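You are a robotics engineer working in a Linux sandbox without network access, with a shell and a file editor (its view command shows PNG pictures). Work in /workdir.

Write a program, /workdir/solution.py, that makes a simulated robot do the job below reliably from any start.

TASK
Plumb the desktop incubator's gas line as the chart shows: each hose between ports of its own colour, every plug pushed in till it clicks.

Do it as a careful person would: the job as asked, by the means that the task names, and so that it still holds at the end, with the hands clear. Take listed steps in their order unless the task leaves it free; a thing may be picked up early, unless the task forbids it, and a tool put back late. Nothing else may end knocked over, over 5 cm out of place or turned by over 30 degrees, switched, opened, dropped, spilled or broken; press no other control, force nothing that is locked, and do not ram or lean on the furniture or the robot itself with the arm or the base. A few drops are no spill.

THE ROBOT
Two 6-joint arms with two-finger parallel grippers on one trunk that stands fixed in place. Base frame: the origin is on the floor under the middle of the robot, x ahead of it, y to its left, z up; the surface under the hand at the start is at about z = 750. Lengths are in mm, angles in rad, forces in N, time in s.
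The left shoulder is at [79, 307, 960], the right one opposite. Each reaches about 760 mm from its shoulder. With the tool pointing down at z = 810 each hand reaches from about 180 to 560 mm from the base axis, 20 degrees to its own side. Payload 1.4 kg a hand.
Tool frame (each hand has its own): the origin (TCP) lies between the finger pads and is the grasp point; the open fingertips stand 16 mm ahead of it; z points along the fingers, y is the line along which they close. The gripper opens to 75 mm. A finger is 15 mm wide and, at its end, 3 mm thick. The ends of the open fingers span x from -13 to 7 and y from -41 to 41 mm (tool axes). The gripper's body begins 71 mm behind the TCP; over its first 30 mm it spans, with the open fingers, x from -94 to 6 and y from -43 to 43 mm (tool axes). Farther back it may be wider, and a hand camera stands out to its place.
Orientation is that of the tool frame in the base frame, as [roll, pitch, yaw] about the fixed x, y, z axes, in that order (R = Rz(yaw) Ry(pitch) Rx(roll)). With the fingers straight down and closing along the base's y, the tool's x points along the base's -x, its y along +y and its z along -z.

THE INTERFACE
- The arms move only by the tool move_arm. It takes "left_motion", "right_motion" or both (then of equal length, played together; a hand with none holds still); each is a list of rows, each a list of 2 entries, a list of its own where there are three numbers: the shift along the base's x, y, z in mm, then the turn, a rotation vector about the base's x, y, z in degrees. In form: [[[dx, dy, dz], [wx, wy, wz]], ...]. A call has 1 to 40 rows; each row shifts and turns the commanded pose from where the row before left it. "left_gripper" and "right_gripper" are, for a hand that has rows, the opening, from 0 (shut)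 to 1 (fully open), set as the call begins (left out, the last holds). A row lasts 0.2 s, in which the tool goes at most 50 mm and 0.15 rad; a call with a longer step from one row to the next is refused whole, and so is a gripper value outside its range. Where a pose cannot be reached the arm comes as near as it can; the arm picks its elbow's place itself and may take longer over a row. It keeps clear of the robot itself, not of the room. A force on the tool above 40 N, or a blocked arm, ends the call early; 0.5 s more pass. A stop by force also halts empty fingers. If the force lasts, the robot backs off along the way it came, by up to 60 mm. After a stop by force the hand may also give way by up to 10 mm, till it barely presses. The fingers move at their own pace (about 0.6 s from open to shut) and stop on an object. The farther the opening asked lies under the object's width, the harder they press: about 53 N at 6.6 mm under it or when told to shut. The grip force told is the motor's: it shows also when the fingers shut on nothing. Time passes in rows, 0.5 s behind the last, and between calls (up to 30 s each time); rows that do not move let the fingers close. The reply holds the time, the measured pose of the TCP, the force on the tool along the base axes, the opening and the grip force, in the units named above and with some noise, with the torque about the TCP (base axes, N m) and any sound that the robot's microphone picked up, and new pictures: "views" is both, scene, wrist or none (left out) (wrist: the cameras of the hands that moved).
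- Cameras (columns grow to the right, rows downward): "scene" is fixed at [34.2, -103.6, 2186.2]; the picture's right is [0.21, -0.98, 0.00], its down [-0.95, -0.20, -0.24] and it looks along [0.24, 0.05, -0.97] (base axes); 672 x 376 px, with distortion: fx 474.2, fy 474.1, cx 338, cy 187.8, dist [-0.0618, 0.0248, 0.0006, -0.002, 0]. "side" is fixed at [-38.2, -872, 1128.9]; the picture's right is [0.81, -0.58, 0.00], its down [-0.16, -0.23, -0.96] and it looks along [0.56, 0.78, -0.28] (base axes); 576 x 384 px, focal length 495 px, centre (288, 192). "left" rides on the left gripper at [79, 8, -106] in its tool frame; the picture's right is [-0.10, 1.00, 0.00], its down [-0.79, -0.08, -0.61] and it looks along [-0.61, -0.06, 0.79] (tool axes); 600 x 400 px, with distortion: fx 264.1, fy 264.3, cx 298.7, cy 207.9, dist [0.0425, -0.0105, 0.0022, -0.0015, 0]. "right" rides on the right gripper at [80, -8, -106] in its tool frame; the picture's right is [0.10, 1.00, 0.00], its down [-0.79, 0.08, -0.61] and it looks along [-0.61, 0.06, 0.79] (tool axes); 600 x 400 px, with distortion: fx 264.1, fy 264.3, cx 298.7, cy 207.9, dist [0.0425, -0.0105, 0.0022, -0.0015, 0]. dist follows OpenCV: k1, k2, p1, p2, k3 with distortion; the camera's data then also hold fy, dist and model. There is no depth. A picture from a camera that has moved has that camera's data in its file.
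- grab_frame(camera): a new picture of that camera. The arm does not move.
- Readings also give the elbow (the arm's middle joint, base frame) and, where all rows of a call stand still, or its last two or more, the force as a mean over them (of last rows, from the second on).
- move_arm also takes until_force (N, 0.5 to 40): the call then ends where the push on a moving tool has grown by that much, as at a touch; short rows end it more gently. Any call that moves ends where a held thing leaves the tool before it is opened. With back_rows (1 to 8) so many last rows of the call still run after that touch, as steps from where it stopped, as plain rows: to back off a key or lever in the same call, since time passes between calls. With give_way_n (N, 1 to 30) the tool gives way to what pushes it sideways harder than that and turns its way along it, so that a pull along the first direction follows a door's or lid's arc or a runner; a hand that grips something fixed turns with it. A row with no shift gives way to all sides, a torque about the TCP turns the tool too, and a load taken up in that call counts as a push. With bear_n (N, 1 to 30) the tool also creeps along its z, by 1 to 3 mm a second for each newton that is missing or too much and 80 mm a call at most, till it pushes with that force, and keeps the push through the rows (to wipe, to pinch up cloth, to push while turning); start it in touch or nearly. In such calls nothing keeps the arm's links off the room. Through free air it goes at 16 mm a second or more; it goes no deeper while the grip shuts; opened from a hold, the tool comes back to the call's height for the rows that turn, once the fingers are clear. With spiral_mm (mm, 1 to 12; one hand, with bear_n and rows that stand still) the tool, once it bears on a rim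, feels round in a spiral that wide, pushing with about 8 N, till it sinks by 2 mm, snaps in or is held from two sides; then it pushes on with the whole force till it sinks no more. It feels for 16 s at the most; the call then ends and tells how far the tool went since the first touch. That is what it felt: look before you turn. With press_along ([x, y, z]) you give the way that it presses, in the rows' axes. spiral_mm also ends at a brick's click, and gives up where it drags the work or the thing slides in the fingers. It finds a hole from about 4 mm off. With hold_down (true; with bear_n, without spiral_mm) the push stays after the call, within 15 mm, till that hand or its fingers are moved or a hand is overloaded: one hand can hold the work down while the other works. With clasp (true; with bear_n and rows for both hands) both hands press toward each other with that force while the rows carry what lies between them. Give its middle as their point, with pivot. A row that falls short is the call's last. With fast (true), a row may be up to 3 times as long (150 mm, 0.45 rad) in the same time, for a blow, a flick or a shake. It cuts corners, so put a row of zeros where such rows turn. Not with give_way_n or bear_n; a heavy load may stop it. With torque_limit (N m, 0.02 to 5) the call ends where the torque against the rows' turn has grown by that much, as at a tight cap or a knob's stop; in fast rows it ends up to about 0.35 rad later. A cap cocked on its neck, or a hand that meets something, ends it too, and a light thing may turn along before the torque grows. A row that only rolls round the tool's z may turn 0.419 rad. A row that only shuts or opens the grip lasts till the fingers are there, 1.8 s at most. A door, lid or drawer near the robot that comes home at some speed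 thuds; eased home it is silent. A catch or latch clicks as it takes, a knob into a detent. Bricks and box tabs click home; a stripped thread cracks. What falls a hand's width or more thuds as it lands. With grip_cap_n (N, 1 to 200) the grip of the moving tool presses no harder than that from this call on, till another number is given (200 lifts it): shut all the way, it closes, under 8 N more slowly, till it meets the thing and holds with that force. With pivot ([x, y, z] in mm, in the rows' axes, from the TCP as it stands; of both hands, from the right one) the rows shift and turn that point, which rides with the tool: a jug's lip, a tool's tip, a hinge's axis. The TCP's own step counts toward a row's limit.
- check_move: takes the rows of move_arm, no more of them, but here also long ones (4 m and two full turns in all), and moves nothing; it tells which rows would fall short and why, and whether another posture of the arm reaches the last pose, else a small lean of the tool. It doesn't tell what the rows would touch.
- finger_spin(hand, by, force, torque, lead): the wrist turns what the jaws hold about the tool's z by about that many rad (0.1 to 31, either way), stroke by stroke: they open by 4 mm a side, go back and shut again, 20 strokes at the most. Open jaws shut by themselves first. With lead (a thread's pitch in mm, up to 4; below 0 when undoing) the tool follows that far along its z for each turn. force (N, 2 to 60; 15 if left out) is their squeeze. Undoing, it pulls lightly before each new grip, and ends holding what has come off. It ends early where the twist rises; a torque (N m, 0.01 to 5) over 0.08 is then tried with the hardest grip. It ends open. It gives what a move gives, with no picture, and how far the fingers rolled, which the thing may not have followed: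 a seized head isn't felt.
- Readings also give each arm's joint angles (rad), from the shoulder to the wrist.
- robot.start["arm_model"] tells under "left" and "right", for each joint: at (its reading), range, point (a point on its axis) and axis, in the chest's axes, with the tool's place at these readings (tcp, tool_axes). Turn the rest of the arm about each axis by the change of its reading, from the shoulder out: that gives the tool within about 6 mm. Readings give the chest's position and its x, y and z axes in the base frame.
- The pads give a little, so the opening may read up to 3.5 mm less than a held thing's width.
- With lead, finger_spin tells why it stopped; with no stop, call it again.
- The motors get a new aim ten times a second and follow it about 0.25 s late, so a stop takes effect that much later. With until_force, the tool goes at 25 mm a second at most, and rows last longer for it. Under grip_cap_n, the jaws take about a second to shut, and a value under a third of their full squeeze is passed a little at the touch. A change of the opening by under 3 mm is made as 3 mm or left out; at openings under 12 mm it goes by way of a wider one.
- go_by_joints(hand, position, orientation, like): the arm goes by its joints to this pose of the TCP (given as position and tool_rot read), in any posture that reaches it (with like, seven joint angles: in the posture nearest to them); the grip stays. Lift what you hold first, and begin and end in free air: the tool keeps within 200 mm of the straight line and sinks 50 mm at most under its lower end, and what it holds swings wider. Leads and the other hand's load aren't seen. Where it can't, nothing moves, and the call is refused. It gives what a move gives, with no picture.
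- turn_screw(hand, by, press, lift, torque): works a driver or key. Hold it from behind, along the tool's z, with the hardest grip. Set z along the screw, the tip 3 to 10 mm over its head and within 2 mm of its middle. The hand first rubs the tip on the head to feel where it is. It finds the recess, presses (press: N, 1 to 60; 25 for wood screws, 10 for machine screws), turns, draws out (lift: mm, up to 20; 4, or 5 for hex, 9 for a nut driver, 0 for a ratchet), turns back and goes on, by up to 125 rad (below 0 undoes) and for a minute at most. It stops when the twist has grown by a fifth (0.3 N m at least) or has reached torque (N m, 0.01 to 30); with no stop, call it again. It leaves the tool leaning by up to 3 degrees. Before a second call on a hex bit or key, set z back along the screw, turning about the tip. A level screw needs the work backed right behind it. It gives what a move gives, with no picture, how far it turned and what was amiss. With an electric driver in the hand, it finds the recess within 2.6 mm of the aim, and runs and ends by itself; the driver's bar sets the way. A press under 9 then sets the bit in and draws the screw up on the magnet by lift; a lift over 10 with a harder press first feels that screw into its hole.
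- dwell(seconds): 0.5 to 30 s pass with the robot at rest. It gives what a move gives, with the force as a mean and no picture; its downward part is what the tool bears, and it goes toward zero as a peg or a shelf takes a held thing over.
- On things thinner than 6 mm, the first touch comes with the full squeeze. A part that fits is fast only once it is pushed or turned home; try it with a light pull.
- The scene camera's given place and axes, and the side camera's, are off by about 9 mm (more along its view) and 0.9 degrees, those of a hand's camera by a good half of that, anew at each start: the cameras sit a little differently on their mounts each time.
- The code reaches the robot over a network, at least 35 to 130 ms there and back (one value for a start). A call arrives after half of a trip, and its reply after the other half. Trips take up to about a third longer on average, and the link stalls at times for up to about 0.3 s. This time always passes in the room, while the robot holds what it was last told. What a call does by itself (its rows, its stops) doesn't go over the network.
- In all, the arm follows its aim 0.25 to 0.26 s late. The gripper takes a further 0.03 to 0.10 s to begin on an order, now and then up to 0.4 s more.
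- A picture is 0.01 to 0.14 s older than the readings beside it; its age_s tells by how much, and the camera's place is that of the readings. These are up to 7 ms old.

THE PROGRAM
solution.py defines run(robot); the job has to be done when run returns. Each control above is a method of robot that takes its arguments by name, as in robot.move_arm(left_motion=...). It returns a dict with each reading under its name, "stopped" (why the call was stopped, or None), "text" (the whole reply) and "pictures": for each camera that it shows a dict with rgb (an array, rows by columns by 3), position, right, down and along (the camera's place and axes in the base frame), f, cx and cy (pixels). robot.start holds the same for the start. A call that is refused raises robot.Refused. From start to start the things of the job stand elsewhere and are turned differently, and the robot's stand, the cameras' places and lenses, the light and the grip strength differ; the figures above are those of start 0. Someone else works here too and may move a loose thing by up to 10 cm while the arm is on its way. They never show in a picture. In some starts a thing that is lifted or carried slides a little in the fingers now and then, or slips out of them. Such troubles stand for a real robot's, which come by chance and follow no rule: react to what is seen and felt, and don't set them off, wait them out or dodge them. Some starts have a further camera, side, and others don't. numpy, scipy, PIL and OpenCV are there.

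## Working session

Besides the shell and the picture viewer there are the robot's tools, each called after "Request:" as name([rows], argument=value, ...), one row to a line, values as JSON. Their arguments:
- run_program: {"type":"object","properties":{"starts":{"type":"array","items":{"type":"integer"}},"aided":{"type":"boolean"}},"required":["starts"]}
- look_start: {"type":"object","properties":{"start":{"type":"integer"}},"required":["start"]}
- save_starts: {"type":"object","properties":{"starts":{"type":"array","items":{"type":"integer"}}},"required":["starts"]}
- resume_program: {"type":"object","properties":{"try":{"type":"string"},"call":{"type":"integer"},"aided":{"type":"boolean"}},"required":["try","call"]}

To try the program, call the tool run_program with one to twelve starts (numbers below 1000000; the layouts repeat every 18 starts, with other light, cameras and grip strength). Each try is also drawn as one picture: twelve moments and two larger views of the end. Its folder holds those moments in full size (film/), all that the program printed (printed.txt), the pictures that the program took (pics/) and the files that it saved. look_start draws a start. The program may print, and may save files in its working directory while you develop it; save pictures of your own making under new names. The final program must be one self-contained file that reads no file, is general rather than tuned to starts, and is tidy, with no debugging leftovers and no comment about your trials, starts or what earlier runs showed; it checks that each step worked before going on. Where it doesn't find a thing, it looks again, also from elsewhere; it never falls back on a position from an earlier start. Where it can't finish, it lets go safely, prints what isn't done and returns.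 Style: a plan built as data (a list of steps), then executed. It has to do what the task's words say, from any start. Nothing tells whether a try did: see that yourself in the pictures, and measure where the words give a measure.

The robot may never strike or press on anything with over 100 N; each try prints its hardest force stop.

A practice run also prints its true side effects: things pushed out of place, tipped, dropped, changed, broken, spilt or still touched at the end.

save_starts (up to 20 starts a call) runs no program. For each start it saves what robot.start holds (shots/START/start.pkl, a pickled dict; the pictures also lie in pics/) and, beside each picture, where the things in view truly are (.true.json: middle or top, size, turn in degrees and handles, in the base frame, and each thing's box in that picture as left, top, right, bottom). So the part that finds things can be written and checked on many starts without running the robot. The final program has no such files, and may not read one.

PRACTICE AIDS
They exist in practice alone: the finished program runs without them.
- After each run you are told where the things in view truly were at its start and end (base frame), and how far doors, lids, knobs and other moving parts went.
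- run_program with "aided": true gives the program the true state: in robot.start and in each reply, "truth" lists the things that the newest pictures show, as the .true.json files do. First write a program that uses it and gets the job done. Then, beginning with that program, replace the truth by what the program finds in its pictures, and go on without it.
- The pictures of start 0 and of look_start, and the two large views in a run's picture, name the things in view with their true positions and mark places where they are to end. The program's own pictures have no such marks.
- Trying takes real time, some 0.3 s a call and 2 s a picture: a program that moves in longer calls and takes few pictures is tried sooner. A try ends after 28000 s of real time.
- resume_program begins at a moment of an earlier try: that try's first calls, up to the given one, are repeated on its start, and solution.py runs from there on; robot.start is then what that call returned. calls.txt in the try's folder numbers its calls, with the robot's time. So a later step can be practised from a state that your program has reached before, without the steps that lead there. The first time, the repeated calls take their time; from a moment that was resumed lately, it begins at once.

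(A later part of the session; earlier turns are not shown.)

```bash
cd /workdir && cat src/d_arm.py src/dev.py
```

```text
# ---------------------------------------------------------------- moving

class Failed(Exception):
    """A step did not work."""


class Arm:
    """One arm, steered by joint angles on top of the relative rows that the robot takes."""

    def __init__(self, robot, side, calibration, arms):
        self.robot, self.side, self.calibration, self.arms = robot, side, calibration, arms
        self.chain, self.sign = calibration.chains[side], 1 if side == "left" else -1
        self.play, self.sounds = np.zeros(6), ""
        self.read(robot.start, True)

    def call(self, control, **arguments):
        try:
            reply = getattr(self.robot, control)(**arguments)
        except self.robot.Refused as error:
            raise Failed(f"the robot refused: {error}") from error
        self.sounds += str(reply.get("heard") or "")
        return reply

    def read(self, reply, anew):
        """Takes in a reply; after a stop the robot's command starts anew from where the arm is."""
        self.reply, self.gap = reply, reply[f"{self.side}_finger_gap"]
        rough = np.array(reply[f"{self.side}_joint angles"])[JOINTS]
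        frame = Rotation.from_euler("xyz", reply[f"{self.side}_tool_rot"]).as_matrix()
        exact = self.chain.inverse(np.array(reply[f"{self.side}_position"]), frame, rough)
        self.q = rough if exact is None else exact
        if anew:
            self.aim, self.command, self.adrift = self.q, self.chain.forward(self.q)[:2], reply is not self.robot.start

    def anchor(self):
        """In free air, makes the robot's command known again after a stop has left it unsure."""
        if self.adrift:
            position, frame, _ = self.chain.forward(self.q)
            position, angles = position.round(1), Rotation.from_matrix(frame).as_euler("xyz").round(3)
            with suppress(Failed):
                reply = self.call("go_by_joints", hand=self.side, position=position.tolist(), orientation=angles.tolist(),
                                  like=list(self.reply[f"{self.side}_joint angles"]))
                self.aim, self.adrift = self.q, False
                self.command = position, Rotation.from_euler("xyz", angles).as_matrix()
                self.read(reply, False)

    def errors(self, q):
        return self.calibration.offsets(self.side, q) + self.play

    def pose(self):
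        """Where the tool truly is."""
        return self.chain.forward(self.q + self.errors(self.q))[:2]

    def joints(self, position, frame, near=None):
        """The readings at which the tool truly has this pose."""
        q = self.chain.inverse(position, frame, self.q if near is None else near)
        if q is None:
            raise Failed("a pose is out of reach")
        return np.clip(q - self.errors(q), *(self.chain.limits + [0.03, -0.03]).T)

    def waypoint(self, position, frame, near):
        """The readings for a pose on the way, shifted as far as it takes to be within reach and off the robot's body."""
        for _ in range(12):
            try:
                q = self.joints(position, frame, near)
            except Failed:
                q = None
            if q is None or q[2] < 0.35:
                position = position + 10 * along(np.angle(flat(self.chain.points[0] - position)))
            elif self.chain.clearance(q) < 10:
                position = position + (13 - self.chain.clearance(q)) * X
            else:
                return q
        raise Failed("a pose is out of reach")

    def spring(self, q, point, force):
        """How far the joints' aim must lead for a point of the tool to push with this force."""
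        _, frame, jacobian = self.chain.forward(q + self.errors(q))
        return jacobian.T @ np.r_[force, np.cross(frame @ point, force)] / 1000 / STIFFNESS

    def follow(self, path, grip=None, fast=False, **options):
        """Sends the joints' aim along a path, one row or more for each of its points."""
        rows, states, command, longest = [], [], self.command, np.array([44, 0.13]) * (3 if fast else 1)
        for before, q in zip([self.aim, *path], path):
            way = [self.chain.forward(w)[:2] for w in np.linspace(before, q, 5)]
            steps = [(np.linalg.norm(b[0] - a[0]), np.linalg.norm(rotvec(b[1] @ a[1].T))) for a, b in zip(way, way[1:])]
            for aim in np.linspace(before, q, int((4 * np.array(steps) / longest).max()) + 2)[1:]:
                position, frame, _ = self.chain.forward(aim)
                shift = np.round(position - command[0], 1)
                swing = np.round(np.degrees(rotvec(frame @ command[1].T)), 1)
                command = command[0] + shift, turn(np.radians(swing)) @ command[1]
                rows.append([shift.tolist(), swing.tolist()])
                states.append((aim, command))
        if grip is not None:
            options[f"{self.side}_gripper"] = grip
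        if fast:
            options["fast"] = True
        for first in range(0, len(rows), 40):
            reply = self.call("move_arm", **{f"{self.side}_motion": rows[first:first + 40]}, **options)
            self.aim, self.command = states[:first + 40][-1]
            for arm in self.arms.values():
                arm.read(reply, bool(reply["stopped"]) or arm is self and "out of reach" in reply["text"])
            if reply["stopped"]:
                break
        return reply

    def line(self, poses, step):
        """Joint angles along straight lines from the tool's pose through these poses."""
        (position, frame), path = self.pose(), [self.q]
        for goal, goal_frame in poses:
            swing = rotvec(goal_frame @ frame.T)
            count = int(max(np.linalg.norm(goal - position) / step, np.linalg.norm(swing) / 0.11)) + 1
            for t in np.linspace(0, 1, count + 1)[1:]:
                path.append(self.waypoint(position + (goal - position) * t, turn(swing * t) @ frame, path[-1]))
            position, frame = goal, goal_frame
        return path

    def go(self, *poses, step=35, **options):
        """Moves through poses, leading each joint by the lag that its friction causes."""
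        path = np.array(self.line(poses, step))
        lag, led = np.clip(self.aim - self.q, -FRICTION, FRICTION), []
        for before, q in zip(path, path[1:]):
            lag = np.clip(lag + 4 * (q - before), -FRICTION, FRICTION)
            led.append(q + lag)
        return self.follow(led + led[-1:], **options)

    def grip(self, opening):
        return self.follow([self.aim] * 4, grip=opening)

    def view(self):
        """The picture that came with the last reply, or a new one."""
        if self.side not in self.reply.get("pictures", {}):
            self.reply = {**self.reply, **self.call("grab_frame", camera=self.side)}
        return View(self.reply, self.side, self.q)

    def look(self, learn=False):
        """A picture, placed by the ports in it; the arm's own place is corrected likewise."""
        view = self.view()
        self.play = self.calibration.register(view, learn)
        return view

    def land(self, point, goal, frame, way, press):
        """Runs a point of the tool steadily along a way into touch at a goal; returns where it rests."""
        end = self.joints(goal + 2 * way / np.linalg.norm(way) - frame @ point, frame)
        travel = end - self.joints(goal - way - frame @ point, frame)
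        begin, lag = end - np.sign(travel) * np.maximum(np.abs(travel), 0.015), FRICTION * np.sign(travel)
        spring = self.spring(end, point, press)
        self.follow([begin - lag] * 3 + list(np.linspace(begin, end, 6) + lag) + [end + lag + k * spring for k in (0.5, 1, 1, 1)])
        position, frame = self.pose()
        return position + frame @ point


# ---- development only
import pickle as _pickle, traceback as _tb, time as _time, resource as _res, os as _os
cv2.setNumThreads(1)
np.set_printoptions(precision=1, suppress=True, linewidth=170)
LOG, NOTES, KEEP = [], [], []
def note(*a):
    NOTES.append(f"[{len(LOG)-1}] " + " ".join(str(x) for x in a))
def _g(g): return (g.arm.side, g.hose.ports, *[getattr(g, k) for k in list(Grasp.__dataclass_fields__)[2:]]) if isinstance(g, Grasp) else g
def slim(history): return [[(a, _g(g), *r) for a, g, *r in plan] for plan in history]
def fat(history, arms): return [[(a, Grasp(arms[g[0]], Hose((), None, g[1]), *g[2:]) if isinstance(g, tuple) else g, *r) for a, g, *r in plan] for plan in history if isinstance(plan, list)]
_view = Arm.view
def _indexed(self):
    v = _view(self); v.index = len(LOG) - 1; return v
Arm.view = _indexed
def _slim(d):
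    return {**d, 'pictures': {n: {k: v for k, v in p.items() if k != 'rgb'} for n, p in (d.get('pictures') or {}).items()}}
class _Spy:
    def __init__(s, r): s._r = r; s.start = r.start; s.Refused = r.Refused; LOG.append(dict(call='start', d=_slim(r.start)))
    def __getattr__(s, n):
        def f(**k):
            d = getattr(s._r, n)(**k); LOG.append(dict(call=n, k=k, d=_slim(d)))
            if d.get('stopped') and not k.get('fast'): note('STOP', d['stopped'][:90])
            if 'out of reach' in d.get('text', ''): note('SHORT', d['text'][d['text'].index('out of reach') + 48:][:70])
            if d.get('heard') not in (None, 'snap'): note('HEARD', d['heard'])
            return d
        return f
_run = run
_print = print
def print(*a):
    if ' failed: ' not in str(a[0]): _print(*a)
def run(robot):
    t0 = _time.time()
    try: _run(_Spy(robot))
    except Exception: print(_tb.format_exc()[-700:])
    finally:
        open('notes.txt', 'w').write("\n".join(NOTES) + "\n")
        _pickle.dump(LOG, open('log.pkl', 'wb'))
        _pickle.dump(KEEP, open('keep.pkl', 'wb'))
        print('real', round(_time.time() - t0), 'cpu', round(_time.process_time()), 'MB', _res.getrusage(0).ru_maxrss // 1024)
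```

```bash
cd /workdir && cat src/e_plan.py
```

```text
# ---------------------------------------------------------------- planning

LEAN, LOW_LEAN = np.radians([32, 37])   # keep the gripper off the devices and its camera off the table
FINGERTIP = np.array([6, 0, 16.0])      # tool frame
CARRY_HEIGHT, CARRY_ROOM = 838.0, 75.0  # things are carried this high, and this far before the devices
SKEW, PARTING_HEIGHT = 0.45, 20.0
ENTRIES = [complex(-back, aside) for back in (8, 22) for aside in (0, -7, 7, -14, 14)]


def crowding(clearance):
    """From 0 to 1: how likely a foreseen grasp with this clearance is to be barred."""
    return np.clip((14 - clearance) / 20, 0, 1)


def hanging(balls):
    """Which balls are hose that hangs high enough to be pushed aside."""
    return (balls[:, 2] > TABLE + PARTING_HEIGHT + 7) & (balls[:, 3] < 3)


@dataclass
class Grasp:
    """A way to take a hose by its first plug or, where that is covered, by a link behind it."""
    arm: Arm
    hose: Hose
    spot: np.ndarray    # where the fingertips meet the table
    heading: float      # of what is held, once the fingers are shut
    link: int = 0
    skew: float = 0.0   # how far the shutting fingers turn it
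    lean: float = LEAN
    flip: float = 0.0
    gap: float = 31.0
    entry: complex = 0  # if set, the fingers come down shut there, and part the hanging hoses as they open

    @staticmethod
    def of(arm, hose, link=0, skew=0.0, **manner):
        held = hose.nodes[[link, link + 1] if link else [0, 2]]
        heading = np.angle(held[0] - held[1]) + skew
        return Grasp(arm, hose, raised(held.mean(), TABLE) - 1.5 * along(heading), heading, link, skew, **manner)

    @property
    def manner(self):
        return self.arm, self.link, self.skew, self.lean, self.flip, self.gap, bool(self.entry)

    @property
    def frame(self):
        return tool(self.heading + self.flip, self.lean)

    @property
    def held(self):
        return [self.link, self.link + 1] if self.link else [0, 1, 2]

    @property
    def retreat(self):
        """How far it is first drawn back, from under whatever lies across the plug."""
        return 45.0 if self.link else 18.0

    @property
    def room(self):
        """How far before the devices it is carried."""
        return min(CARRY_ROOM + LINK * self.link, 170.0)

    def to(self, place, heading):
        """The same hold with the plug at another place."""
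        behind = 1.5 + LINK * max(0, self.link - 0.5)
        return replace(self, spot=raised(place, TABLE) - behind * along(heading), heading=heading)

    def beside(self, offset):
        """A place at the height for parting hoses, ahead of the spot and to its left."""
        return self.spot + raised(offset * np.exp(1j * self.heading), PARTING_HEIGHT)

    def clearance(self, balls):
        """How far these balls stay from the fingers' ends and the space between them."""
        if self.entry:
            plain = replace(self, entry=0)
            return min(plain.clearance(balls[~hanging(balls)]),
                       replace(plain, spot=self.beside(self.entry), gap=0).clearance(balls[hanging(balls)]))
        x, y, z = ((balls[:, :3] - self.spot) @ self.frame + FINGERTIP).T
        up = np.maximum(0, FINGERTIP[2] - z)
        outside = np.max([x - 8, -0.8 * (x + 4 + 0.7 * up), np.abs(y) - (self.gap / 2 + 4 + 0.1 * up if self.gap else 2), z - 18], 0)
        return np.min(outside - balls[:, 3], initial=99)

    def hindrance(self, balls):
        """The cost of these balls to a grasp that is only foreseen."""
        return max(crowding(self.clearance(balls[~hanging(balls)])), 0.35 * crowding(self.clearance(balls[hanging(balls)])))

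    def own_balls(self):
        return self.hose.balls((self.link - 1.5, self.link + 4) if self.link else (0, 6))


@dataclass
class Route:
    """A way to seat a hose's loose plugs, the first one carried by way of a detour to the side."""
    grasps: list
    detour: float = 0.0
    cost: float = 0.0
    rubbed: np.ndarray | None = None

    @property
    def hose(self):
        return self.grasps[0].hose


def hand_points(gap):
    """Points on the outside of the fingers, the gripper's body and its camera; tool frame."""
    z = np.arange(16, -72, -8.0)
    back, front, thick = 8 + 0 * z, np.interp(z, [-71, 16], [-65, -4]), np.interp(z, [-55, 16], [25, 4])
    half = np.vstack([np.c_[back, gap / 2 + thick, z], np.c_[back, gap / 2 + 0 * z, z], np.c_[front, gap / 2 + 2 + 0 * z, z],
                      np.c_[front, 4 + 0 * z, z], np.mgrid[-94:7:20, 43:44, -101:-70:30].reshape(3, -1).T,
                      np.mgrid[60:101:10, 0:31:10, -125:-94:15].reshape(3, -1).T])
    return np.vstack([half, half * [1, -1, 1]])


class Planner:
    """Plans from one look over the table. Costs count the extra moves that are to be expected."""

    def __init__(self, hoses, calibration, arms, history):
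        self.hoses, self.calibration, self.arms, self.history = hoses, calibration, arms, history
        self.random = np.random.default_rng(len(history))
        self.serves, self.others = cache(self.serves), cache(self.others)

    def reaches(self, arm, position, frame, margin=-np.inf):
        """Whether an arm can take a pose, with its hand this far off the robot's body."""
        q = arm.chain.inverse(position, frame, arm.chain.rest) if arm.sign * position[1] > -90 else None
        return (q is not None and np.all((q > arm.chain.limits[:, 0] + 0.12) & (q < arm.chain.limits[:, 1] - 0.12))
                and arm.sign * q[0] > -1.0 and arm.chain.clearance(q - arm.errors(q)) > margin)

    def serves(self, arm, port):
        return self.reaches(arm, self.calibration.port(port) - 25 * X + 8 * Z, tool(self.calibration.heading, LEAN))

    def fits(self, grasp):
        """Whether the arm gets there with the hand clear of the devices and the seated plugs."""
        points = grasp.spot + (hand_points(grasp.gap) - FINGERTIP) @ grasp.frame.T
        if np.any(self.calibration.room(points) < np.interp(points[:, 2], [830, 840, 890, 900], [6, -16, -16, -70])):
            return False
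        back = np.arange(0, 41, 4)
        for port in self.calibration.plugged:
            if np.any(spatial.distance.cdist(points, self.calibration.port(port) - np.outer(back, X)) < np.where(back < 25, 13, 7)):
                return False
        position = grasp.spot - grasp.frame @ FINGERTIP
        entry = grasp.spot - grasp.beside(grasp.entry)
        return all(self.reaches(grasp.arm, position - back, grasp.frame, margin) for back, margin in (
            (0, 18), (entry + 25 * grasp.frame[:, 2], 12), (70 * grasp.frame[:, 2], -25), (grasp.retreat * along(grasp.heading) - 70 * Z, -60)))

    def ceiling(self, grasp):
        """How high a hose lets this hold be carried, if it is seated at its far end."""
        behind = grasp.spot - 1.5 * LINK * along(grasp.heading)
        places = np.array([behind, behind - X * max(0, grasp.room - self.calibration.room(grasp.spot))])
        spare = (0.85 * LINK * (17 - grasp.link)) ** 2 - np.abs(flat(places) - grasp.hose.nodes[19]).max() ** 2
        return PORT_HEIGHT + max(0, spare) ** 0.5 if grasp.hose.seats else TABLE + 150

    def others(self, line):
        return np.vstack([np.zeros((0, 4))] + [other.balls() for other in self.hoses if other.line != line])

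    def earlier(self, action, hose):
        """The grasps and goals of the earlier plans of this kind for a hose's first plug."""
        return [(grasp, goal) for (_, grasp), (kind, goal, _) in filter(None, self.history)
                if kind == action and grasp.hose.ports == hose.ports]

    def snag(self, hose, other, link=0, under=None):
        """The cost of carrying a hose's first end toward its port while another lies across it at these links."""
        under = [at for at, line in hose.under if line == other.line] if under is None else under
        near = np.clip((link + 14 - min((at for at in under if at > link + 1), default=99)) / 6, 0, 1)
        if not near or len(other.seats) < 2:
            return 0.8 * near
        way = np.array([hose.nodes[link + 1], flat(self.calibration.port(hose.ports[0])) - 50])
        return near * max((0.5 + (1 - at) * abs(way[1] - way[0]) / 120 for at, _ in crossings(way, other.nodes)), default=0.1)

    def risk(self, grasp, action):
        """The cost of making a grasp now, which grows with each time that the like was done in vain."""
        clearance = grasp.clearance(np.vstack([self.others(grasp.hose.line), grasp.own_balls()]))
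        repeats = sum(0.15 + (np.linalg.norm(old.spot - grasp.spot) < 25) * (0.15 + 0.3 * (old.manner == grasp.manner))
                      for old, _ in self.earlier(action, grasp.hose) if abs(old.link - grasp.link) < 2)
        return (np.clip((5 - clearance) / 5, 0, 3) + repeats + 0.06 * grasp.link + 0.15 * (20 < grasp.gap < 30) + 0.1 * (grasp.lean != LEAN)
                + 0.25 * bool(grasp.skew) + 0.05 * bool(grasp.flip) + 0.15 * bool(grasp.entry) + abs(grasp.entry) / 120
                - 1e-5 * grasp.arm.sign * grasp.spot[1])

    def grasps(self, hose, arms, action):
        """Yields the ways to take a hose's first end for an action, from the best on: (cost, grasp)."""
        leans, flips, links = ((LEAN, LOW_LEAN), [0.0], ()) if action == "seat" else ((LEAN, LOW_LEAN, LEAN / 2, 0.0), (0.0, np.pi), range(3, 10))
        manners = [dict(lean=lean, gap=gap, skew=skew) for lean in leans if hose.plugs[0].score >= LIKELY
                   for gap, skew in ((31, 0), (26, 0), (38, SKEW), (38, -SKEW))]
        manners += [dict(link=link, lean=lean, gap=20) for lean in (LEAN, 0.0) for link in links]
        snags = {link: sum(self.snag(hose, other, link) for other in self.hoses) / (1 + len(hose.seats)) for link in (0, *links)}
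        rated = []
        for plain in (Grasp.of(arm, hose, flip=flip, **manner) for arm in arms for flip in flips for manner in manners):
            entries = ENTRIES * int(plain.clearance(np.vstack([self.others(hose.line), plain.own_balls()])) < 5)
            options = [replace(plain, entry=entry) for entry in [0] + entries]
            rated.append(min(((self.risk(grasp, action) + snags[grasp.link], grasp) for grasp in options), key=by_cost))
        return (entry for entry in sorted(rated, key=by_cost) if self.fits(entry[1]))

    def servers(self, hose):
        return [arm for arm in self.arms.values() if self.serves(arm, hose.ports[0])]

    def prospect(self, hose):
        """The cost of getting at the first plug of a foreseen hose to seat it, other hoses apart; and the grasp."""
        plain = Grasp.of(None, hose)
        manners = [(0, {}), (0.3, dict(lean=LOW_LEAN)), (0.3, dict(skew=-np.copysign(SKEW, plain.heading)))]
        barred = next((cost for cost, manner in manners for arm in self.servers(hose) if self.fits(Grasp.of(arm, hose, **manner))), 1)
        return max(barred, plain.hindrance(plain.own_balls())), plain

    def stages(self, grasp):
        """The start of a carry, for Hose.drag."""
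        back = grasp.spot - grasp.retreat * along(grasp.heading)
        over = back - X * max(0, grasp.room - self.calibration.room(back))
        return [(flat(back), grasp.skew, 0.1), (flat(over), grasp.skew, 1)]

    def seated(self, hose, detours):
        """The hose, for each detour, with its first plug seated; and where it rubbed on the way."""
        grasp, plug = Grasp.of(None, hose), seated_plug(self.calibration, hose.ports[0])
        place, swing = flat(plug.place) + 0 * detours, wrap(plug.heading - grasp.heading)
        stages = [(place - 55 + 1j * detours, swing, 1), (place - 55, swing, 1), (place - 35, swing, SEATED_LIFT), (place, swing, SEATED_LIFT)]
        hoses, rubbed = hose.drag(grasp.held, self.stages(grasp) + stages, self.calibration)
        return [replace(hose, plugs=(plug, hose.plugs[1])) for hose in hoses], rubbed

    def arch(self, line):
        """The hose as it will hang between a line's ports."""
        plugs = [seated_plug(self.calibration, port) for port in line]
        heading = plugs[0].heading + np.pi + np.cumsum(np.r_[0, REST_BEND])
        nodes = flat(plugs[0].place) + LINK * np.cumsum(np.r_[np.exp(1j * plugs[0].heading), np.exp(1j * heading)])
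        return self.seated(Hose((plugs[0], replace(plugs[1], port=None)), nodes, line).reversed(), np.zeros(1))[0][0]

    def astray(self, hose):
        """The cost of a hose's lying looped, or near the table's edges."""
        inside = self.calibration.inside(raised(hose.nodes, 0))
        return 0.8 * hose.looped + max(0, 10 - inside.min()) / 30 + max(0, 35 - inside[[1, -2]].min()) / 15

    def routes(self, hose):
        routes = []
        for end in (hose, hose.reversed()):
            if end.plugs[0].port is None:
                cost, grasp = next(self.grasps(replace(end, under=()), self.servers(end), "seat"), (1, None))
                cost, grasps = min(cost, 1), [Grasp.of(None, end)]
                if end.seats:
                    return [Route(grasps, cost=cost)]
                stand = self.calibration.port(end.ports[0]) - CARRY_ROOM * X
                detours = np.array([0.0] + [aside for aside in (-100, -50, 50, 100) if grasp and self.reaches(
                    grasp.arm, np.r_[stand[0], stand[1] + aside, CARRY_HEIGHT], tool(0, LEAN))])
                for detour, after, rubbed in zip(detours, *self.seated(end, detours)):
                    extra, second = self.prospect(after.reversed())
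                    routes.append(Route(grasps + [second], detour, cost + extra + self.astray(after) + abs(detour) / 500, rubbed))
        return routes

    def clash(self, route, other):
        """What it costs a route that another hose lies as it does now."""
        cost = sum(grasp.hindrance(other.balls()) + self.snag(route.hose.reversed(), other) / 2 for grasp in route.grasps[1:])
        if len(other.seats) < 2:
            cost += 0.8 * len(other.seats)
            if route.rubbed is not None:
                cost += 0.5 * crowding(np.abs(route.rubbed[:, None] - other.nodes).min() - 12)
        return cost + min(1.2, self.snag(route.hose, other) / (1 + len(route.hose.seats)))

    def cover(self, route, arch):
        """What it costs a route that another hose is seated first, and comes to lie over it."""
        ends = [(0.5, route.hose)] if route.hose.seats else [(1, route.hose), (0.5, route.hose.reversed())]
        snags = sum(weight * self.snag(end, arch, under=[at for at, _ in crossings(end.nodes, arch.nodes)]) for weight, end in ends)
        return sum(grasp.hindrance(arch.balls()) for grasp in route.grasps) + min(1.2, snags)

    def order(self):
        """A route for each hose that is left, in the order in which they least get in each other's way."""
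        arches = {hose: self.arch(hose.line) for hose in self.hoses if len(hose.seats) < 2}
        rated = {hose: [(route, route.cost + sum(self.clash(route, other) for other in self.hoses if other not in arches),
                         {other: (self.clash(route, other), self.cover(route, arch)) for other, arch in arches.items() if other is not hose})
                        for route in self.routes(hose)] for hose in arches}

        @cache
        def best(rest):
            options = []
            for hose in rest:
                later, routes = best(tuple(other for other in rest if other is not hose))
                for route, cost, clashes in rated[hose]:
                    cost += sum(costs[other not in rest] for other, costs in clashes.items())
                    options.append((cost + 0.97 * later, [replace(route, cost=cost)] + routes))
            return min(options, key=by_cost, default=(0, []))

        return best(tuple(arches))[1]

    def seat(self, route):
        """Steps that seat a route's first plug, with their cost; or None."""
        return next(((cost, [("take", grasp), ("seat", route.hose.ports[0], route.detour)])
                     for cost, grasp in self.grasps(route.hose, self.servers(route.hose), "seat")), None)

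    def targets(self, grasp):
        """Yields holds, drawn by chance, in which the hand can lay down what it carries."""
        others, grasp = self.others(grasp.hose.line), replace(grasp, entry=0, gap=min(grasp.gap, 31))
        low, high = sorted([self.calibration.port(grasp.hose.ports[0])[1], grasp.hose.nodes[1].imag])
        for _ in range(1500):
            room, heading = self.random.triangular([50, -1.3], [70, 0], [220, 1.3])
            pose = flat(self.calibration.face(np.float64(self.random.uniform(low - 110, high + 110)), 0)) - room, heading
            target = grasp.to(*pose)
            if (self.ceiling(target) > CARRY_HEIGHT - 3 and target.clearance(others) > (-9 if grasp.link else 0)
                    and Grasp.of(None, grasp.hose).to(*pose).clearance(others) > 3 and self.fits(target)):
                yield pose[0], target

    def lay(self, grasp):
        """The step that lays the held plug where it is best seated from, with its cost; or None."""
        hose, found = grasp.hose, list(islice(self.targets(grasp), 120))
        if not found:
            return None
        place = np.array([flat(target.spot + 1.5 * along(target.heading)) for _, target in found])
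        swing = wrap(np.array([target.heading for _, target in found]) - grasp.heading) + grasp.skew
        over = place - np.maximum(0, grasp.room - self.calibration.room(raised(place, 0)))
        outcomes, _ = hose.drag(grasp.held, self.stages(grasp) + [(over, swing, 1), (place, swing, 0)], self.calibration)
        options = []
        for (aim, target), laid in zip(found, outcomes):
            plug = replace(Grasp.of(None, laid), gap=39)
            cost = (2 * plug.hindrance(self.others(hose.line)) + self.astray(laid) + abs(laid.nodes[1] - aim) / 60
                    + abs(laid.nodes[1] - flat(self.calibration.port(hose.ports[0])) + 80) / 400 + abs(plug.heading) / 4
                    + sum(0.4 * (np.linalg.norm(old.spot - target.spot) < 25) for _, old in self.earlier("lay", hose)))
            options.append((cost, target, laid))
        cost, target = min(((cost + 1.5 * self.prospect(laid)[0], target) for cost, target, laid in sorted(options, key=by_cost)[:40]), key=by_cost)
        height = min(TABLE + 27 * grasp.link - 30, self.ceiling(grasp), self.ceiling(target))     # the plug droops from a link
        return cost, ("lay", target, max(height, CARRY_HEIGHT))

    def shift(self, route):
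        """Steps that lay a route's first plug somewhere better, with their cost; or None."""
        options = []
        for arm in self.arms.values():
            kinds, usable = set(), 0
            for risk, grasp in self.grasps(route.hose, [arm], "lay"):
                if (grasp.link, grasp.flip) not in kinds and (found := self.lay(grasp)):
                    options.append((0.45 + risk + 0.3 * found[0], [("take", grasp), found[1]]))
                    usable += 1
                kinds.add((grasp.link, grasp.flip))
                if usable == 2:
                    break
        return min(options, key=by_cost, default=None)

    def steps(self):
        """The next steps, as data: take a plug, then seat it or lay it elsewhere."""
        options, routes = [], self.order()
        note("   order", " ".join(f"{r.hose.ports[0]}{'%+d' % r.detour * bool(r.detour)}:{r.cost:.1f}" for r in routes))
        for rank, route in enumerate(routes):
            if any(cost < 0.5 + 0.8 * rank for cost, _ in options):
                break
            found = [self.seat(route)]
            if not found[0] or found[0][0] > 0.5:
                found.append(self.shift(route))
            options += [(cost + 0.8 * rank, steps) for cost, steps in filter(None, found)]
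        note("   costs", [(steps[1][0], round(float(cost), 2)) for cost, steps in options])
        return min(options, key=by_cost, default=(0, []))[1]
```

```bash
cd /workdir && cat src/c_scene.py src/c_plugs.py
```

```text
# ---------------------------------------------------------------- hoses
# A hose with its plugs is a chain of 22 links; nodes 1 and 21 are the plugs' middles, 2 and 20 their tails.
# It is springy and at rest in a U. Forces are counted in the table's friction on one link.

LINK, HOSE_LENGTH = 20.0, 360.0
NODES = np.arange(23)
BENDING = 5100.0 * np.r_[1000, 2, [1] * 17, 2, 1000]
REST_BEND = np.diff(np.clip((NODES[1:] - 11.5) / 4.5, -0.5, 0.5)) * np.pi
RUBBING = np.r_[3.3, 3.3, [1] * 19, 3.3, 3.3]
SEATED_LIFT, AIRBORNE = 0.45, 13.5      # a port's height as a part of a carry's; links that a carry lifts


def crossings(one, other):
    """Where two chains of places cross: (links along the one, links along the other)."""
    links, across, apart = np.diff(one)[:, None], np.diff(other), other[:-1] - one[:-1, None]
    s, t = ((apart.conj() * way).imag / ((links.conj() * across).imag + 1e-9) for way in (across, links))
    return [(i + s[i, j], j + t[i, j]) for i, j in np.argwhere((s >= 0) & (s < 1) & (t >= 0) & (t < 1))]


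@dataclass(eq=False)
class Hose:
    plugs: tuple        # at its first and last node
    nodes: np.ndarray   # seen from above
    ports: tuple = ()   # where the plugs belong
    under: tuple = ()   # where others lie across it: (links from the first node, their line)

    @staticmethod
    def between(first, last, way):
        """The hose along a way from one plug's tail to the other's."""
        way = way + (flat(last.tail) - way[-1]) * np.linspace(0, 1, len(way)) ** 8
        middle = np.interp(np.linspace(0, len(way) - 1, 19), np.arange(len(way)), way)
        ends = [flat(plug.tail) + LINK * np.exp(1j * plug.heading) * np.array([1, 2]) for plug in (first, last)]
        return Hose((first, last), np.r_[ends[0][::-1], middle, ends[1]])

    @property
    def line(self):
        return tuple(sorted(self.ports))

    @property
    def seats(self):
        return {plug.port for plug in self.plugs} - {None}

    @property
    def curl(self):
        """1 if it bends to the left on its way from the first plug, else -1."""
        links = np.diff(self.nodes[6:17])
        return np.copysign(1, np.angle(links[1:] / links[:-1]).sum())

    @property
    def looped(self):
        """Whether it crosses itself."""
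        return any(abs(here - there) > 2 for here, there in crossings(self.nodes, self.nodes))

    def reversed(self):
        return Hose(self.plugs[::-1], self.nodes[::-1], self.ports[::-1], tuple((22 - at, line) for at, line in self.under))

    def height(self, at):
        """How high its seated plugs hold it, so many links from its first node."""
        lifts = [np.interp(links, [3, 11], [PORT_HEIGHT, TABLE]) for plug, links in zip(self.plugs, (at, 22 - at)) if plug.port is not None]
        return reduce(np.maximum, lifts, TABLE)

    def balls(self, skip=(0, 0)):
        """Balls (x, y, z, radius) that stand for it, but for those between two nodes."""
        at = np.arange(0, 22.1, 0.25)
        at = at[(at < skip[0]) | (at >= skip[1])]
        radius = np.interp(at, [0, 0.5, 1.5, 2, 20, 20.5, 21.5, 22], [5, 8, 8, 2.5, 2.5, 8, 8, 5])
        return np.c_[raised(np.interp(at, NODES, self.nodes), np.maximum(TABLE + radius, self.height(at))), radius]

    def drag(self, held, stages, calibration):
        """Foresees several ways of carrying the held nodes through stages (place, turn, lift).

        A last stage without lift lets go. Returns the hoses as they end up, and where their nodes rubbed.
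        """
        middle, count = self.nodes[held].mean(), len(stages[-1][0])
        stages = [np.array([part + np.zeros(count) for part in stage], complex) for stage in [(middle, 0, 0), *stages]]
        path = [before + (after - before) * t for before, after in zip(stages, stages[1:])
                for t in np.linspace(0, 1, int(np.abs((after - before).T * [1, 60, 40]).max() / 10) + 2)[1:]]
        nodes, links_off = np.tile(self.nodes, (count, 1)), np.abs(NODES - np.mean(held))
        state = np.c_[nodes[:, 0].real, nodes[:, 0].imag, np.unwrap(np.angle(np.diff(nodes)))]
        bends = np.diff(np.eye(24)[2:], axis=0)
        stiffness, preload = bends.T * BENDING @ bends, bends.T * BENDING @ REST_BEND * self.curl
        seated, rubbed = self.plugs[1].port is not None, []
        for step, (place, swing, lift) in enumerate(path + path[-1:] * 3):
            lift, anchors, pinned = lift[0].real, nodes.copy(), (NODES > 19) & seated
            rubbing = (RUBBING * np.clip(links_off - AIRBORNE * lift ** 0.5, 0.001, 1)
                       * np.clip(21 - NODES - AIRBORNE * SEATED_LIFT ** 0.5, 0.001, 1) ** seated)
            anchors[:, pinned] = self.nodes[pinned]
            if lift or step < len(path):
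                anchors[:, held] = place[:, None] + np.outer(np.exp(1j * swing), self.nodes[held] - middle)
                pinned[held] = True
            length = LINK * (1 - 0.14 * lift ** 1.5 * ((links_off[1:] < 10) & (abs(NODES[1:] - 11.5) < 9)))
            for turn_ in range(8):
                links = length * np.exp(1j * state[:, 2:])
                nodes = np.cumsum(np.c_[flat(state), links], 1)
                slope = np.c_[np.tile([1, 1j], (count, 1)), 1j * links][:, None] * np.tri(23, 24, 1)
                weight = np.where(pinned, 300, rubbing / np.maximum(np.abs(nodes - anchors), 0.05 if turn_ else 3))
                pull = weight * (nodes - anchors) + 3 * ~pinned * np.maximum(0, 7 - calibration.room(raised(nodes, 0)))
                weight = weight + 3 * (calibration.room(raised(nodes, 0)) < 7)
                back = slope.conj().transpose(0, 2, 1)
                state = state - np.linalg.solve(stiffness + (back @ (weight[..., None] * slope)).real,
                                                (state @ stiffness - preload)[..., None] + (back @ pull[..., None]).real)[..., 0]
            rubbed.append(nodes[:, rubbing > 0.5])
        hoses = [replace(self, nodes=row, plugs=tuple(
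            replace(plug, place=raised(end[1], plug.place[2]), heading=np.angle(end[0] - end[2]))
            for plug, end in zip(self.plugs, (row, row[::-1])))) for row in nodes]
        return hoses, np.hstack(rubbed)


class Scene:
    """What several pictures from above show together: the loose plugs and the hoses' ways."""

    def __init__(self, views, calibration):
        self.calibration, self.views = calibration, [(view, hose_images(view)) for view in views]
        self.sightings = [(view, plug) for view, images in self.views for plug in find_plugs(view, images, calibration)]
        self.plugs = distinct([plug for _, plug in self.sightings])
        self.widened = [(view, np.maximum(images, 0.65 * cv2.dilate(images, np.ones((5, 5))))) for view, images in self.views]
        self.costs, self.shown = {}, {}

    def filled(self, points):
        """For a 2-d array of points, how surely hose of each colour is there; nan where unseen.

        One picture has to show that colour there, and all the others some hose, which may hide it.
        """
        most, count = np.zeros((*points.shape[:2], len(COLOURS)), np.float32), np.zeros(points.shape[:2])
        least = most + 1
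        for view, images in self.widened:
            ray = points - view.place.astype(np.float32)
            foot = view.place[:2] + ray[..., :2] * ((TABLE - view.place[2]) / ray[..., 2:])
            near = (np.einsum("...i,...i", ray, ray) < SIGHT ** 2) & (self.calibration.room(foot) > 2)
            if near.any():
                box = ndimage.find_objects(near.astype(np.int8))[0]
                pixels = view.project(points[box]).astype(np.float32)
                seen = near[box] & (cv2.remap(view.free, pixels, None, cv2.INTER_LINEAR) > 0.99)
                values = cv2.remap(images, pixels, None, cv2.INTER_LINEAR)
                np.minimum(values[..., 0], 0.5, out=values[..., 0], where=self.calibration.inside(foot[box]) < 4)   # the floor is dark
                np.maximum(most[box], values, out=most[box], where=seen[..., None])
                np.maximum(values, 0.6 * reduce(np.maximum, cv2.split(values))[..., None], out=values)
                np.minimum(least[box], values, out=least[box], where=seen[..., None])
                count[box] += seen
        return np.where((count > (points[..., 2] > PLUG_HEIGHT))[..., None], np.minimum(least, most), np.nan)

    def plug_shown(self, port):
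        """How surely a plug stands out of this port; 1 if the pictures cannot tell."""
        back, aside, up = np.mgrid[26:50:3, -6:7:2, -6:7:2].reshape(3, 8, -1)
        points, channel = self.calibration.port(port) + np.stack([-back, aside, up], -1), COLOURS.index(PORT_COLOURS[port])
        return np.mean([view.sample(images, points)[..., channel].max(1).mean() for view, images in self.views
                        if view.sample(view.free, points).min() > 0.99 and np.linalg.norm(view.place - points[0, 0]) < SIGHT] or 1)

    @cached_property
    def charts(self):
        """For each colour a top view, 2 mm a cell, of where hose lies or hangs; 0.5 where unseen."""
        layers = reduce(np.fmax, (self.filled((table_grid(2) + Z * up).astype(np.float32)) for up in range(-5, 34, 4)))
        return dict(zip(COLOURS, cv2.split(cv2.GaussianBlur(np.nan_to_num(layers, nan=0.5), None, 0.6))))

    def charted(self, colour, places):
        cell = (places - flat(table_grid(100)[0, 0])) / 2
        return ndimage.map_coordinates(self.charts[colour], [cell.real, cell.imag], order=1, cval=0.5)

    def trace(self, plug, others):
        """The best smooth ways of a hose's length from a plug, to each other plug and to anywhere: (cost, way)."""
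        step, bends = 5.0, np.array([-0.36, -0.22, -0.11, -0.04, 0, 0.04, 0.11, 0.22, 0.36])
        ways, heading, cost = np.array([[flat(plug.tail)]]), np.array([plug.heading + np.pi]), np.zeros(1)
        best = [(np.inf, None)] * (len(others) + 1)
        for length in np.arange(step, HOSE_LENGTH + 40, step):
            heading = (heading[:, None] + bends).ravel()
            place = np.repeat(ways[:, -1], len(bends)) + step * np.exp(1j * heading)
            seen = self.charted(plug.colour, place)
            cost = (cost[:, None] + 5 * bends ** 2).ravel() + 2 * np.maximum(0, 0.8 - seen) ** 2
            order = np.argsort(cost)
            size = np.where(np.abs(seen - 0.5) < 0.02, 3, 1)[:, None]
            cells = (np.round(np.c_[place.real / 2, place.imag / 2, heading / 0.12] / size) * size)[order] @ [1e7, 1e3, 1]
            keep = order[np.sort(np.unique(cells, return_index=True)[1])[:1000]]
            ways, heading, cost = np.c_[ways[keep // len(bends)], place[keep]], heading[keep], cost[keep]
            totals = [cost + np.abs(ways[:, -1] - flat(other.tail)) ** 2 / 25 + 8 * (1 - np.cos(heading - other.heading))
                      for other in others] + [cost]
            for k, total in enumerate(totals):
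                rated = total.min() + ((length - HOSE_LENGTH) / 12) ** 2
                if rated < best[k][0]:
                    best[k] = rated, ways[total.argmin()]
        return best

    def coloured(self, colour):
        """The hoses of a colour that fit the pictures best, each with the ports that it has to join."""
        lines = [line for line in LINES if PORT_COLOURS[line[0]] == colour]
        seated = [seated_plug(self.calibration, port) for line in lines for port in line if port in self.calibration.plugged]
        loose = [plug for plug in self.plugs if plug.colour == colour and self.charted(colour, flat(plug.place[None])) > 0.4]
        loose = loose[:2 * len(lines) - len(seated) + 3] * (len(seated) < 2 * len(lines))
        options = []
        for plug in seated + loose:
            mate = [other for other in seated if other.port == MATE.get(plug.port)]
            others = mate or [other for other in seated + loose if other is not plug
                              and (other.port is None or plug.port is None and MATE[other.port] not in self.calibration.plugged)]
            for other, (cost, way) in zip(others + [None] * (not mate), self.trace(plug, others)):
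                if other is None:
                    heading = np.angle(way[-1] - way[-4])
                    other = Plug(colour, raised(way[-1], PLUG_HEIGHT) + PLUG_TAIL * along(heading), heading, 0.0)
                doubt = sum(np.interp(end.score, [0, FAINT, LIKELY, 0.85], [25, 20, 14, 0]) - 200 * (end.port is not None) for end in (plug, other))
                options.append((cost + doubt, Hose.between(plug, other, way)))

        def misfit(chosen):
            total = sum(cost - 70 for cost, _ in chosen)
            for (_, one), (_, other) in combinations(chosen, 2):
                total += 1000 * bool(set(one.plugs) & set(other.plugs))
                total += 4 * (np.abs(one.nodes[:, None] - flat(other.balls())).min(1) < 5).sum()
            return total

        chosen = min((chosen for count in range(len(lines) + 1) for chosen in combinations(options, count)), key=misfit)
        self.costs[colour] = [round(float(c) + 200 * len(h.seats)) for c, h in chosen]
        hoses = [hose if hose.curl > 0 else hose.reversed() for _, hose in chosen]
        hoses.sort(key=lambda hose: (not hose.seats, -hose.nodes.imag.mean()))
        for hose in hoses:
            line = next((line for line in lines if hose.seats & set(line)), lines[0])
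            lines.remove(line)
            hose.ports = line[::-1] if hose.plugs[0].port == line[1] or hose.plugs[1].port == line[0] else line
        return hoses

    def unbroken(self, hose, at, height):
        """How fully a hose's colour shows all along a short stretch, in the nearest pictures."""
        stretch = np.interp(at + np.linspace(-0.5, 0.5, 21), NODES, hose.nodes)
        points = raised(stretch[:, None] + 1j * np.exp(1j * np.angle(stretch[-1] - stretch[0])) * np.arange(-6, 7), height)
        views = sorted(self.views, key=lambda entry: np.linalg.norm(entry[0].place - points[0, 0]))
        shown = [view.sample(images, points)[..., COLOURS.index(hose.plugs[0].colour)] for view, images in views
                 if view.sample(view.free, points).min() > 0.99]
        return np.mean([ndimage.uniform_filter1d(values, 4).max(1).min() for values in shown[:3]] or 0)

    def hoses(self):
        """All the hoses, each with the places where another lies, or may lie, across it."""
        hoses = [hose for colour in COLOURS for hose in self.coloured(colour)]
        for one, other in combinations(hoses, 2):
            for here, there in crossings(one.nodes, other.nodes):
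                height = max(one.height(here), other.height(there), TABLE + 6)
                lead = self.unbroken(one, here, height) - self.unbroken(other, there, height) + (one.height(here) - other.height(there)) / 60
                for hose, at, line, margin in ((one, here, other.line, lead), (other, there, one.line, -lead)):
                    plug, links = (hose.plugs[0], at) if at < 11 else (hose.plugs[1], 22 - at)
                    if margin < 0.15:
                        hose.under += ((at, line),)
                    else:
                        plug.dip = max(plug.dip, np.arctan2(height - TABLE - 6, LINK * links))
        return hoses


# ---------------------------------------------------------------- plugs

COLOURS = ["black", "yellow", "blue", "green"]
PLUG_RADIUS, PLUG_TIP, PLUG_TAIL = 8.0, 27.0, 20.0     # tip and tail: from the middle of its body
SIGHT = 520.0                                          # how far a hand camera makes out a hose
SURE, LIKELY, FAINT = 0.74, 0.58, 0.35                 # scores of a plug's outline


@dataclass(eq=False)
class Plug:
    colour: str
    place: np.ndarray
    heading: float
    score: float = 1.0
    port: int | None = None         # the port that it sits in
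    dip: float = 0.0                # its nose dips where its hose lies on another

    @property
    def tail(self):
        return self.place - PLUG_TAIL * along(self.heading)


def hose_images(view):
    """How much each pixel looks like hose (0 to 1), with a channel for each colour."""
    light = cv2.blur(cv2.dilate(view.rgb.min(2), np.ones((61, 61))), (41, 41))
    scores = colour_scores(view.rgb / np.maximum(light, 0.3)[..., None])
    scores["black"] -= 1.5 * np.maximum(0, np.max([scores[c] for c in ("yellow", "blue", "green")], 0) - 0.25)
    scores["black"] -= np.maximum(0, cv2.dilate(cv2.blur(scores["black"] * view.free, (3, 3)), np.ones((15, 15))) - 1.05)   # shadows
    return cv2.merge([np.clip(1.6 * scores[colour] - 0.3, 0, 1) * view.free for colour in COLOURS])


def plug_height(dip):
    """Height of the middle of a plug that rests on its collar with its nose dipped by an angle."""
    return PLUG_HEIGHT + 14 * np.sin(dip)


def outline_scores(view, image, poses, margin, dip=0.0):
    """How well a plug's outline at each pose (x, y, heading) parts its colour from the rest."""
    middle = np.c_[poses[:, :2], np.full(len(poses), plug_height(dip))]
    axis = raised(np.exp(1j * poses[:, 2]) * np.cos(dip), -np.sin(dip))
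    sight = view.place - middle
    sight /= np.linalg.norm(sight, axis=1, keepdims=True)
    side = np.cross(axis, sight)
    slant = np.linalg.norm(side, axis=1, keepdims=True)
    side /= slant
    facing = np.cross(side, axis)
    rear, ahead = facing * np.sign((sight * axis).sum(1, keepdims=True)), np.cross(sight, side)
    edges = [(s * axis + k * r * side, k * side) for k in (1, -1)
             for s, r in ((-8, 8), (-4, 8), (0, 8), (4, 8), (8, 8))]
    edges += [(10 * axis + 8 * (np.sin(a) * side + np.cos(a) * facing), ahead) for a in np.linspace(-0.8, 0.8, 6)]
    edges += [(-10 * axis + 8 * (np.sin(a) * side + np.cos(a) * rear), 0.7 * (np.sign(a) * side - ahead))
              for a in (-1.0, -0.8, 0.8, 1.0)]
    edges += [(s * axis + k * r * side, k * side) for k in (1, -1) for s, r in ((-20, 3.3), (-25, 2.5), (-30, 2.5))]
    points, normals = (np.stack(part, 1) for part in zip(*edges))
    points = points + middle[:, None]
    inside, outside = (view.sample(image, points + k * margin * normals) for k in (-1, 1))
    return (inside - outside * (1 + 0.5 * (inside < outside))).mean(1)


def fit_plug(view, image, colour, guess, dip=0.0):
    """The plug whose outline fits best near a guess (x, y, heading)."""
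    pose, steps = np.array(guess, float), np.mgrid[-2:3, -2:3, -2:3].reshape(3, -1).T
    for size, margin in ((1.6, 2.5), (0.8, 2.0), (0.35, 1.6)):
        poses = pose + steps * size * [1, 1, 0.06]
        pose = poses[outline_scores(view, image, poses, margin, dip).argmax()]
    score = outline_scores(view, image, pose[None], 2.2, dip)[0]
    return Plug(colour, np.r_[pose[:2], plug_height(dip)], wrap(pose[2]), score, dip=dip)


def refit_plug(view, plug):
    """A plug as a close look shows it."""
    image, ray = cv2.split(hose_images(view))[COLOURS.index(plug.colour)], view.place - plug.place
    fits = []
    for dip in np.radians([0, 10, 20]):
        place = plug.place + ray / ray[2] * (plug_height(dip) - plug.place[2])
        fits += [fit_plug(view, image, plug.colour, np.r_[place[:2], plug.heading + swing], dip) for swing in (0, -0.45, 0.45)]
    return max(fits, key=lambda fit: fit.score - 0.2 * abs(fit.dip - plug.dip) - 0.1 * abs(wrap(fit.heading - plug.heading)))


def table_grid(step):
    x, y = np.mgrid[120:620:step, -700:700:step]
    return np.stack([x, y, np.full(x.shape, PLUG_HEIGHT)], -1).astype(float)


def find_plugs(view, images, calibration):
    """What looks like a plug lying on the table in a picture."""
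    grid, found = table_grid(2), []
    reach = np.linalg.norm(grid - view.place, axis=2)
    usable = (calibration.room(grid) > 6) & (calibration.inside(grid) > 12)
    usable &= (reach < SIGHT) & (reach < 3.2 * (view.place[2] - PLUG_HEIGHT))
    seated = [view.project(calibration.port(port) - 19 * along(calibration.heading)) for port in calibration.plugged]
    turns = np.mgrid[-1:2, -1:2, 0:24].reshape(3, -1).T * [3, 3, np.pi / 12]
    for colour, image, above in zip(COLOURS, cv2.split(images), cv2.split(view.sample(images, grid))):
        thick = cv2.GaussianBlur(above, None, 2.5) * usable
        for peak in np.argwhere((thick == ndimage.maximum_filter(thick, 5)) & (thick > 0.55)):
            poses = turns + np.r_[grid[tuple(peak)][:2], 0]
            scores = outline_scores(view, image, poses, 3.0)
            if scores.max() > 0.25:
                plug = fit_plug(view, image, colour, poses[scores.argmax()])
                pixel, size = view.project(plug.place), view.focal[0] / np.linalg.norm(plug.place - view.place)
                if plug.score > FAINT and all(np.linalg.norm(pixel - other) > 9 * size for other in seated):
                    found.append(plug)
    return distinct(found)


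def distinct(plugs):
    kept = []
    for plug in sorted(plugs, key=lambda plug: -plug.score):
        if all(np.linalg.norm(plug.place - other.place) > 13 for other in kept):
            kept.append(plug)
    return kept


def seated_plug(calibration, port):
    return Plug(PORT_COLOURS[port], calibration.port(port) - 20 * along(calibration.heading), calibration.heading, port=port)


def held_plug(view, mount, middle, axis):
    """Where the plug between the fingers is seen to be, near a guess: its tip, its axis and how well it shows.

    Found from the outlines of its rear face and of its bright collar; all in the tool frame.
    """
    image, up = np.sqrt(np.maximum(view.rgb, 0)), np.cross(axis, Y)
    shift, aside, rise = np.meshgrid(np.arange(-12, 13, 2.0), np.arange(-1.5, 1.6, 0.5), np.arange(-9, 9.1, 0.4), indexing="ij")
    centres = middle + np.stack([shift, aside, rise], -1).reshape(-1, 1, 3) @ np.array([axis, Y, up])

    def rim(at, radius, angles):
        points = centres + at * axis + radius * (np.outer(np.cos(angles), up) + np.outer(np.sin(angles), Y))
        pixels = view.project(points, *mount).astype(np.float32)
        return cv2.remap(image, pixels, None, cv2.INTER_LINEAR).reshape(*shift.shape, -1, 3) + 1e-3

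    own = np.median(rim(-10, 2.5, np.arange(6.0))[(abs(shift) < 1) & (abs(rise) < 2)].reshape(-1, 3), 0)
    low = np.linspace(1.9, 2.7, 7)
    inside, outside = (rim(-10, radius, np.r_[np.linspace(-1, 1, 9), low, -low]) for radius in (7, 8.4))
    level = inside.sum(-1, keepdims=True)
    odd = (((inside / level - own / own.sum()) / 0.07) ** 2).sum(-1) + (np.log(level[..., 0] / own.sum()) / 0.45) ** 2
    rear = (np.tanh(np.linalg.norm(inside - outside, axis=-1) / 0.2) * np.exp(-odd / 2)).mean(-1)
    inside, outside = (rim(18, radius, np.linspace(-0.8, 0.8, 11)).min(-1) for radius in (6.2, 7.8))
    front = np.tanh((inside - outside) / 0.2).mean(-1) - (shift / 20) ** 2 - (aside / 5) ** 2 - (rise / 8) ** 2
    total = 2 * rear[..., None] + front[..., None, :] - ((rise[0, 0, :, None] - rise[0, 0]) / 12) ** 2
    *cell, at_rear, at_front = np.unravel_index(total.argmax(), total.shape)
    axis = turn(Y * np.arctan2(rise[0, 0, at_rear] - rise[0, 0, at_front], 28)) @ axis
    collar = centres.reshape(*shift.shape, 3)[(*cell, at_front)] + 18 * np.cross(Y, up)
    return collar + (PLUG_TIP - 18) * axis, axis, total.max()
```

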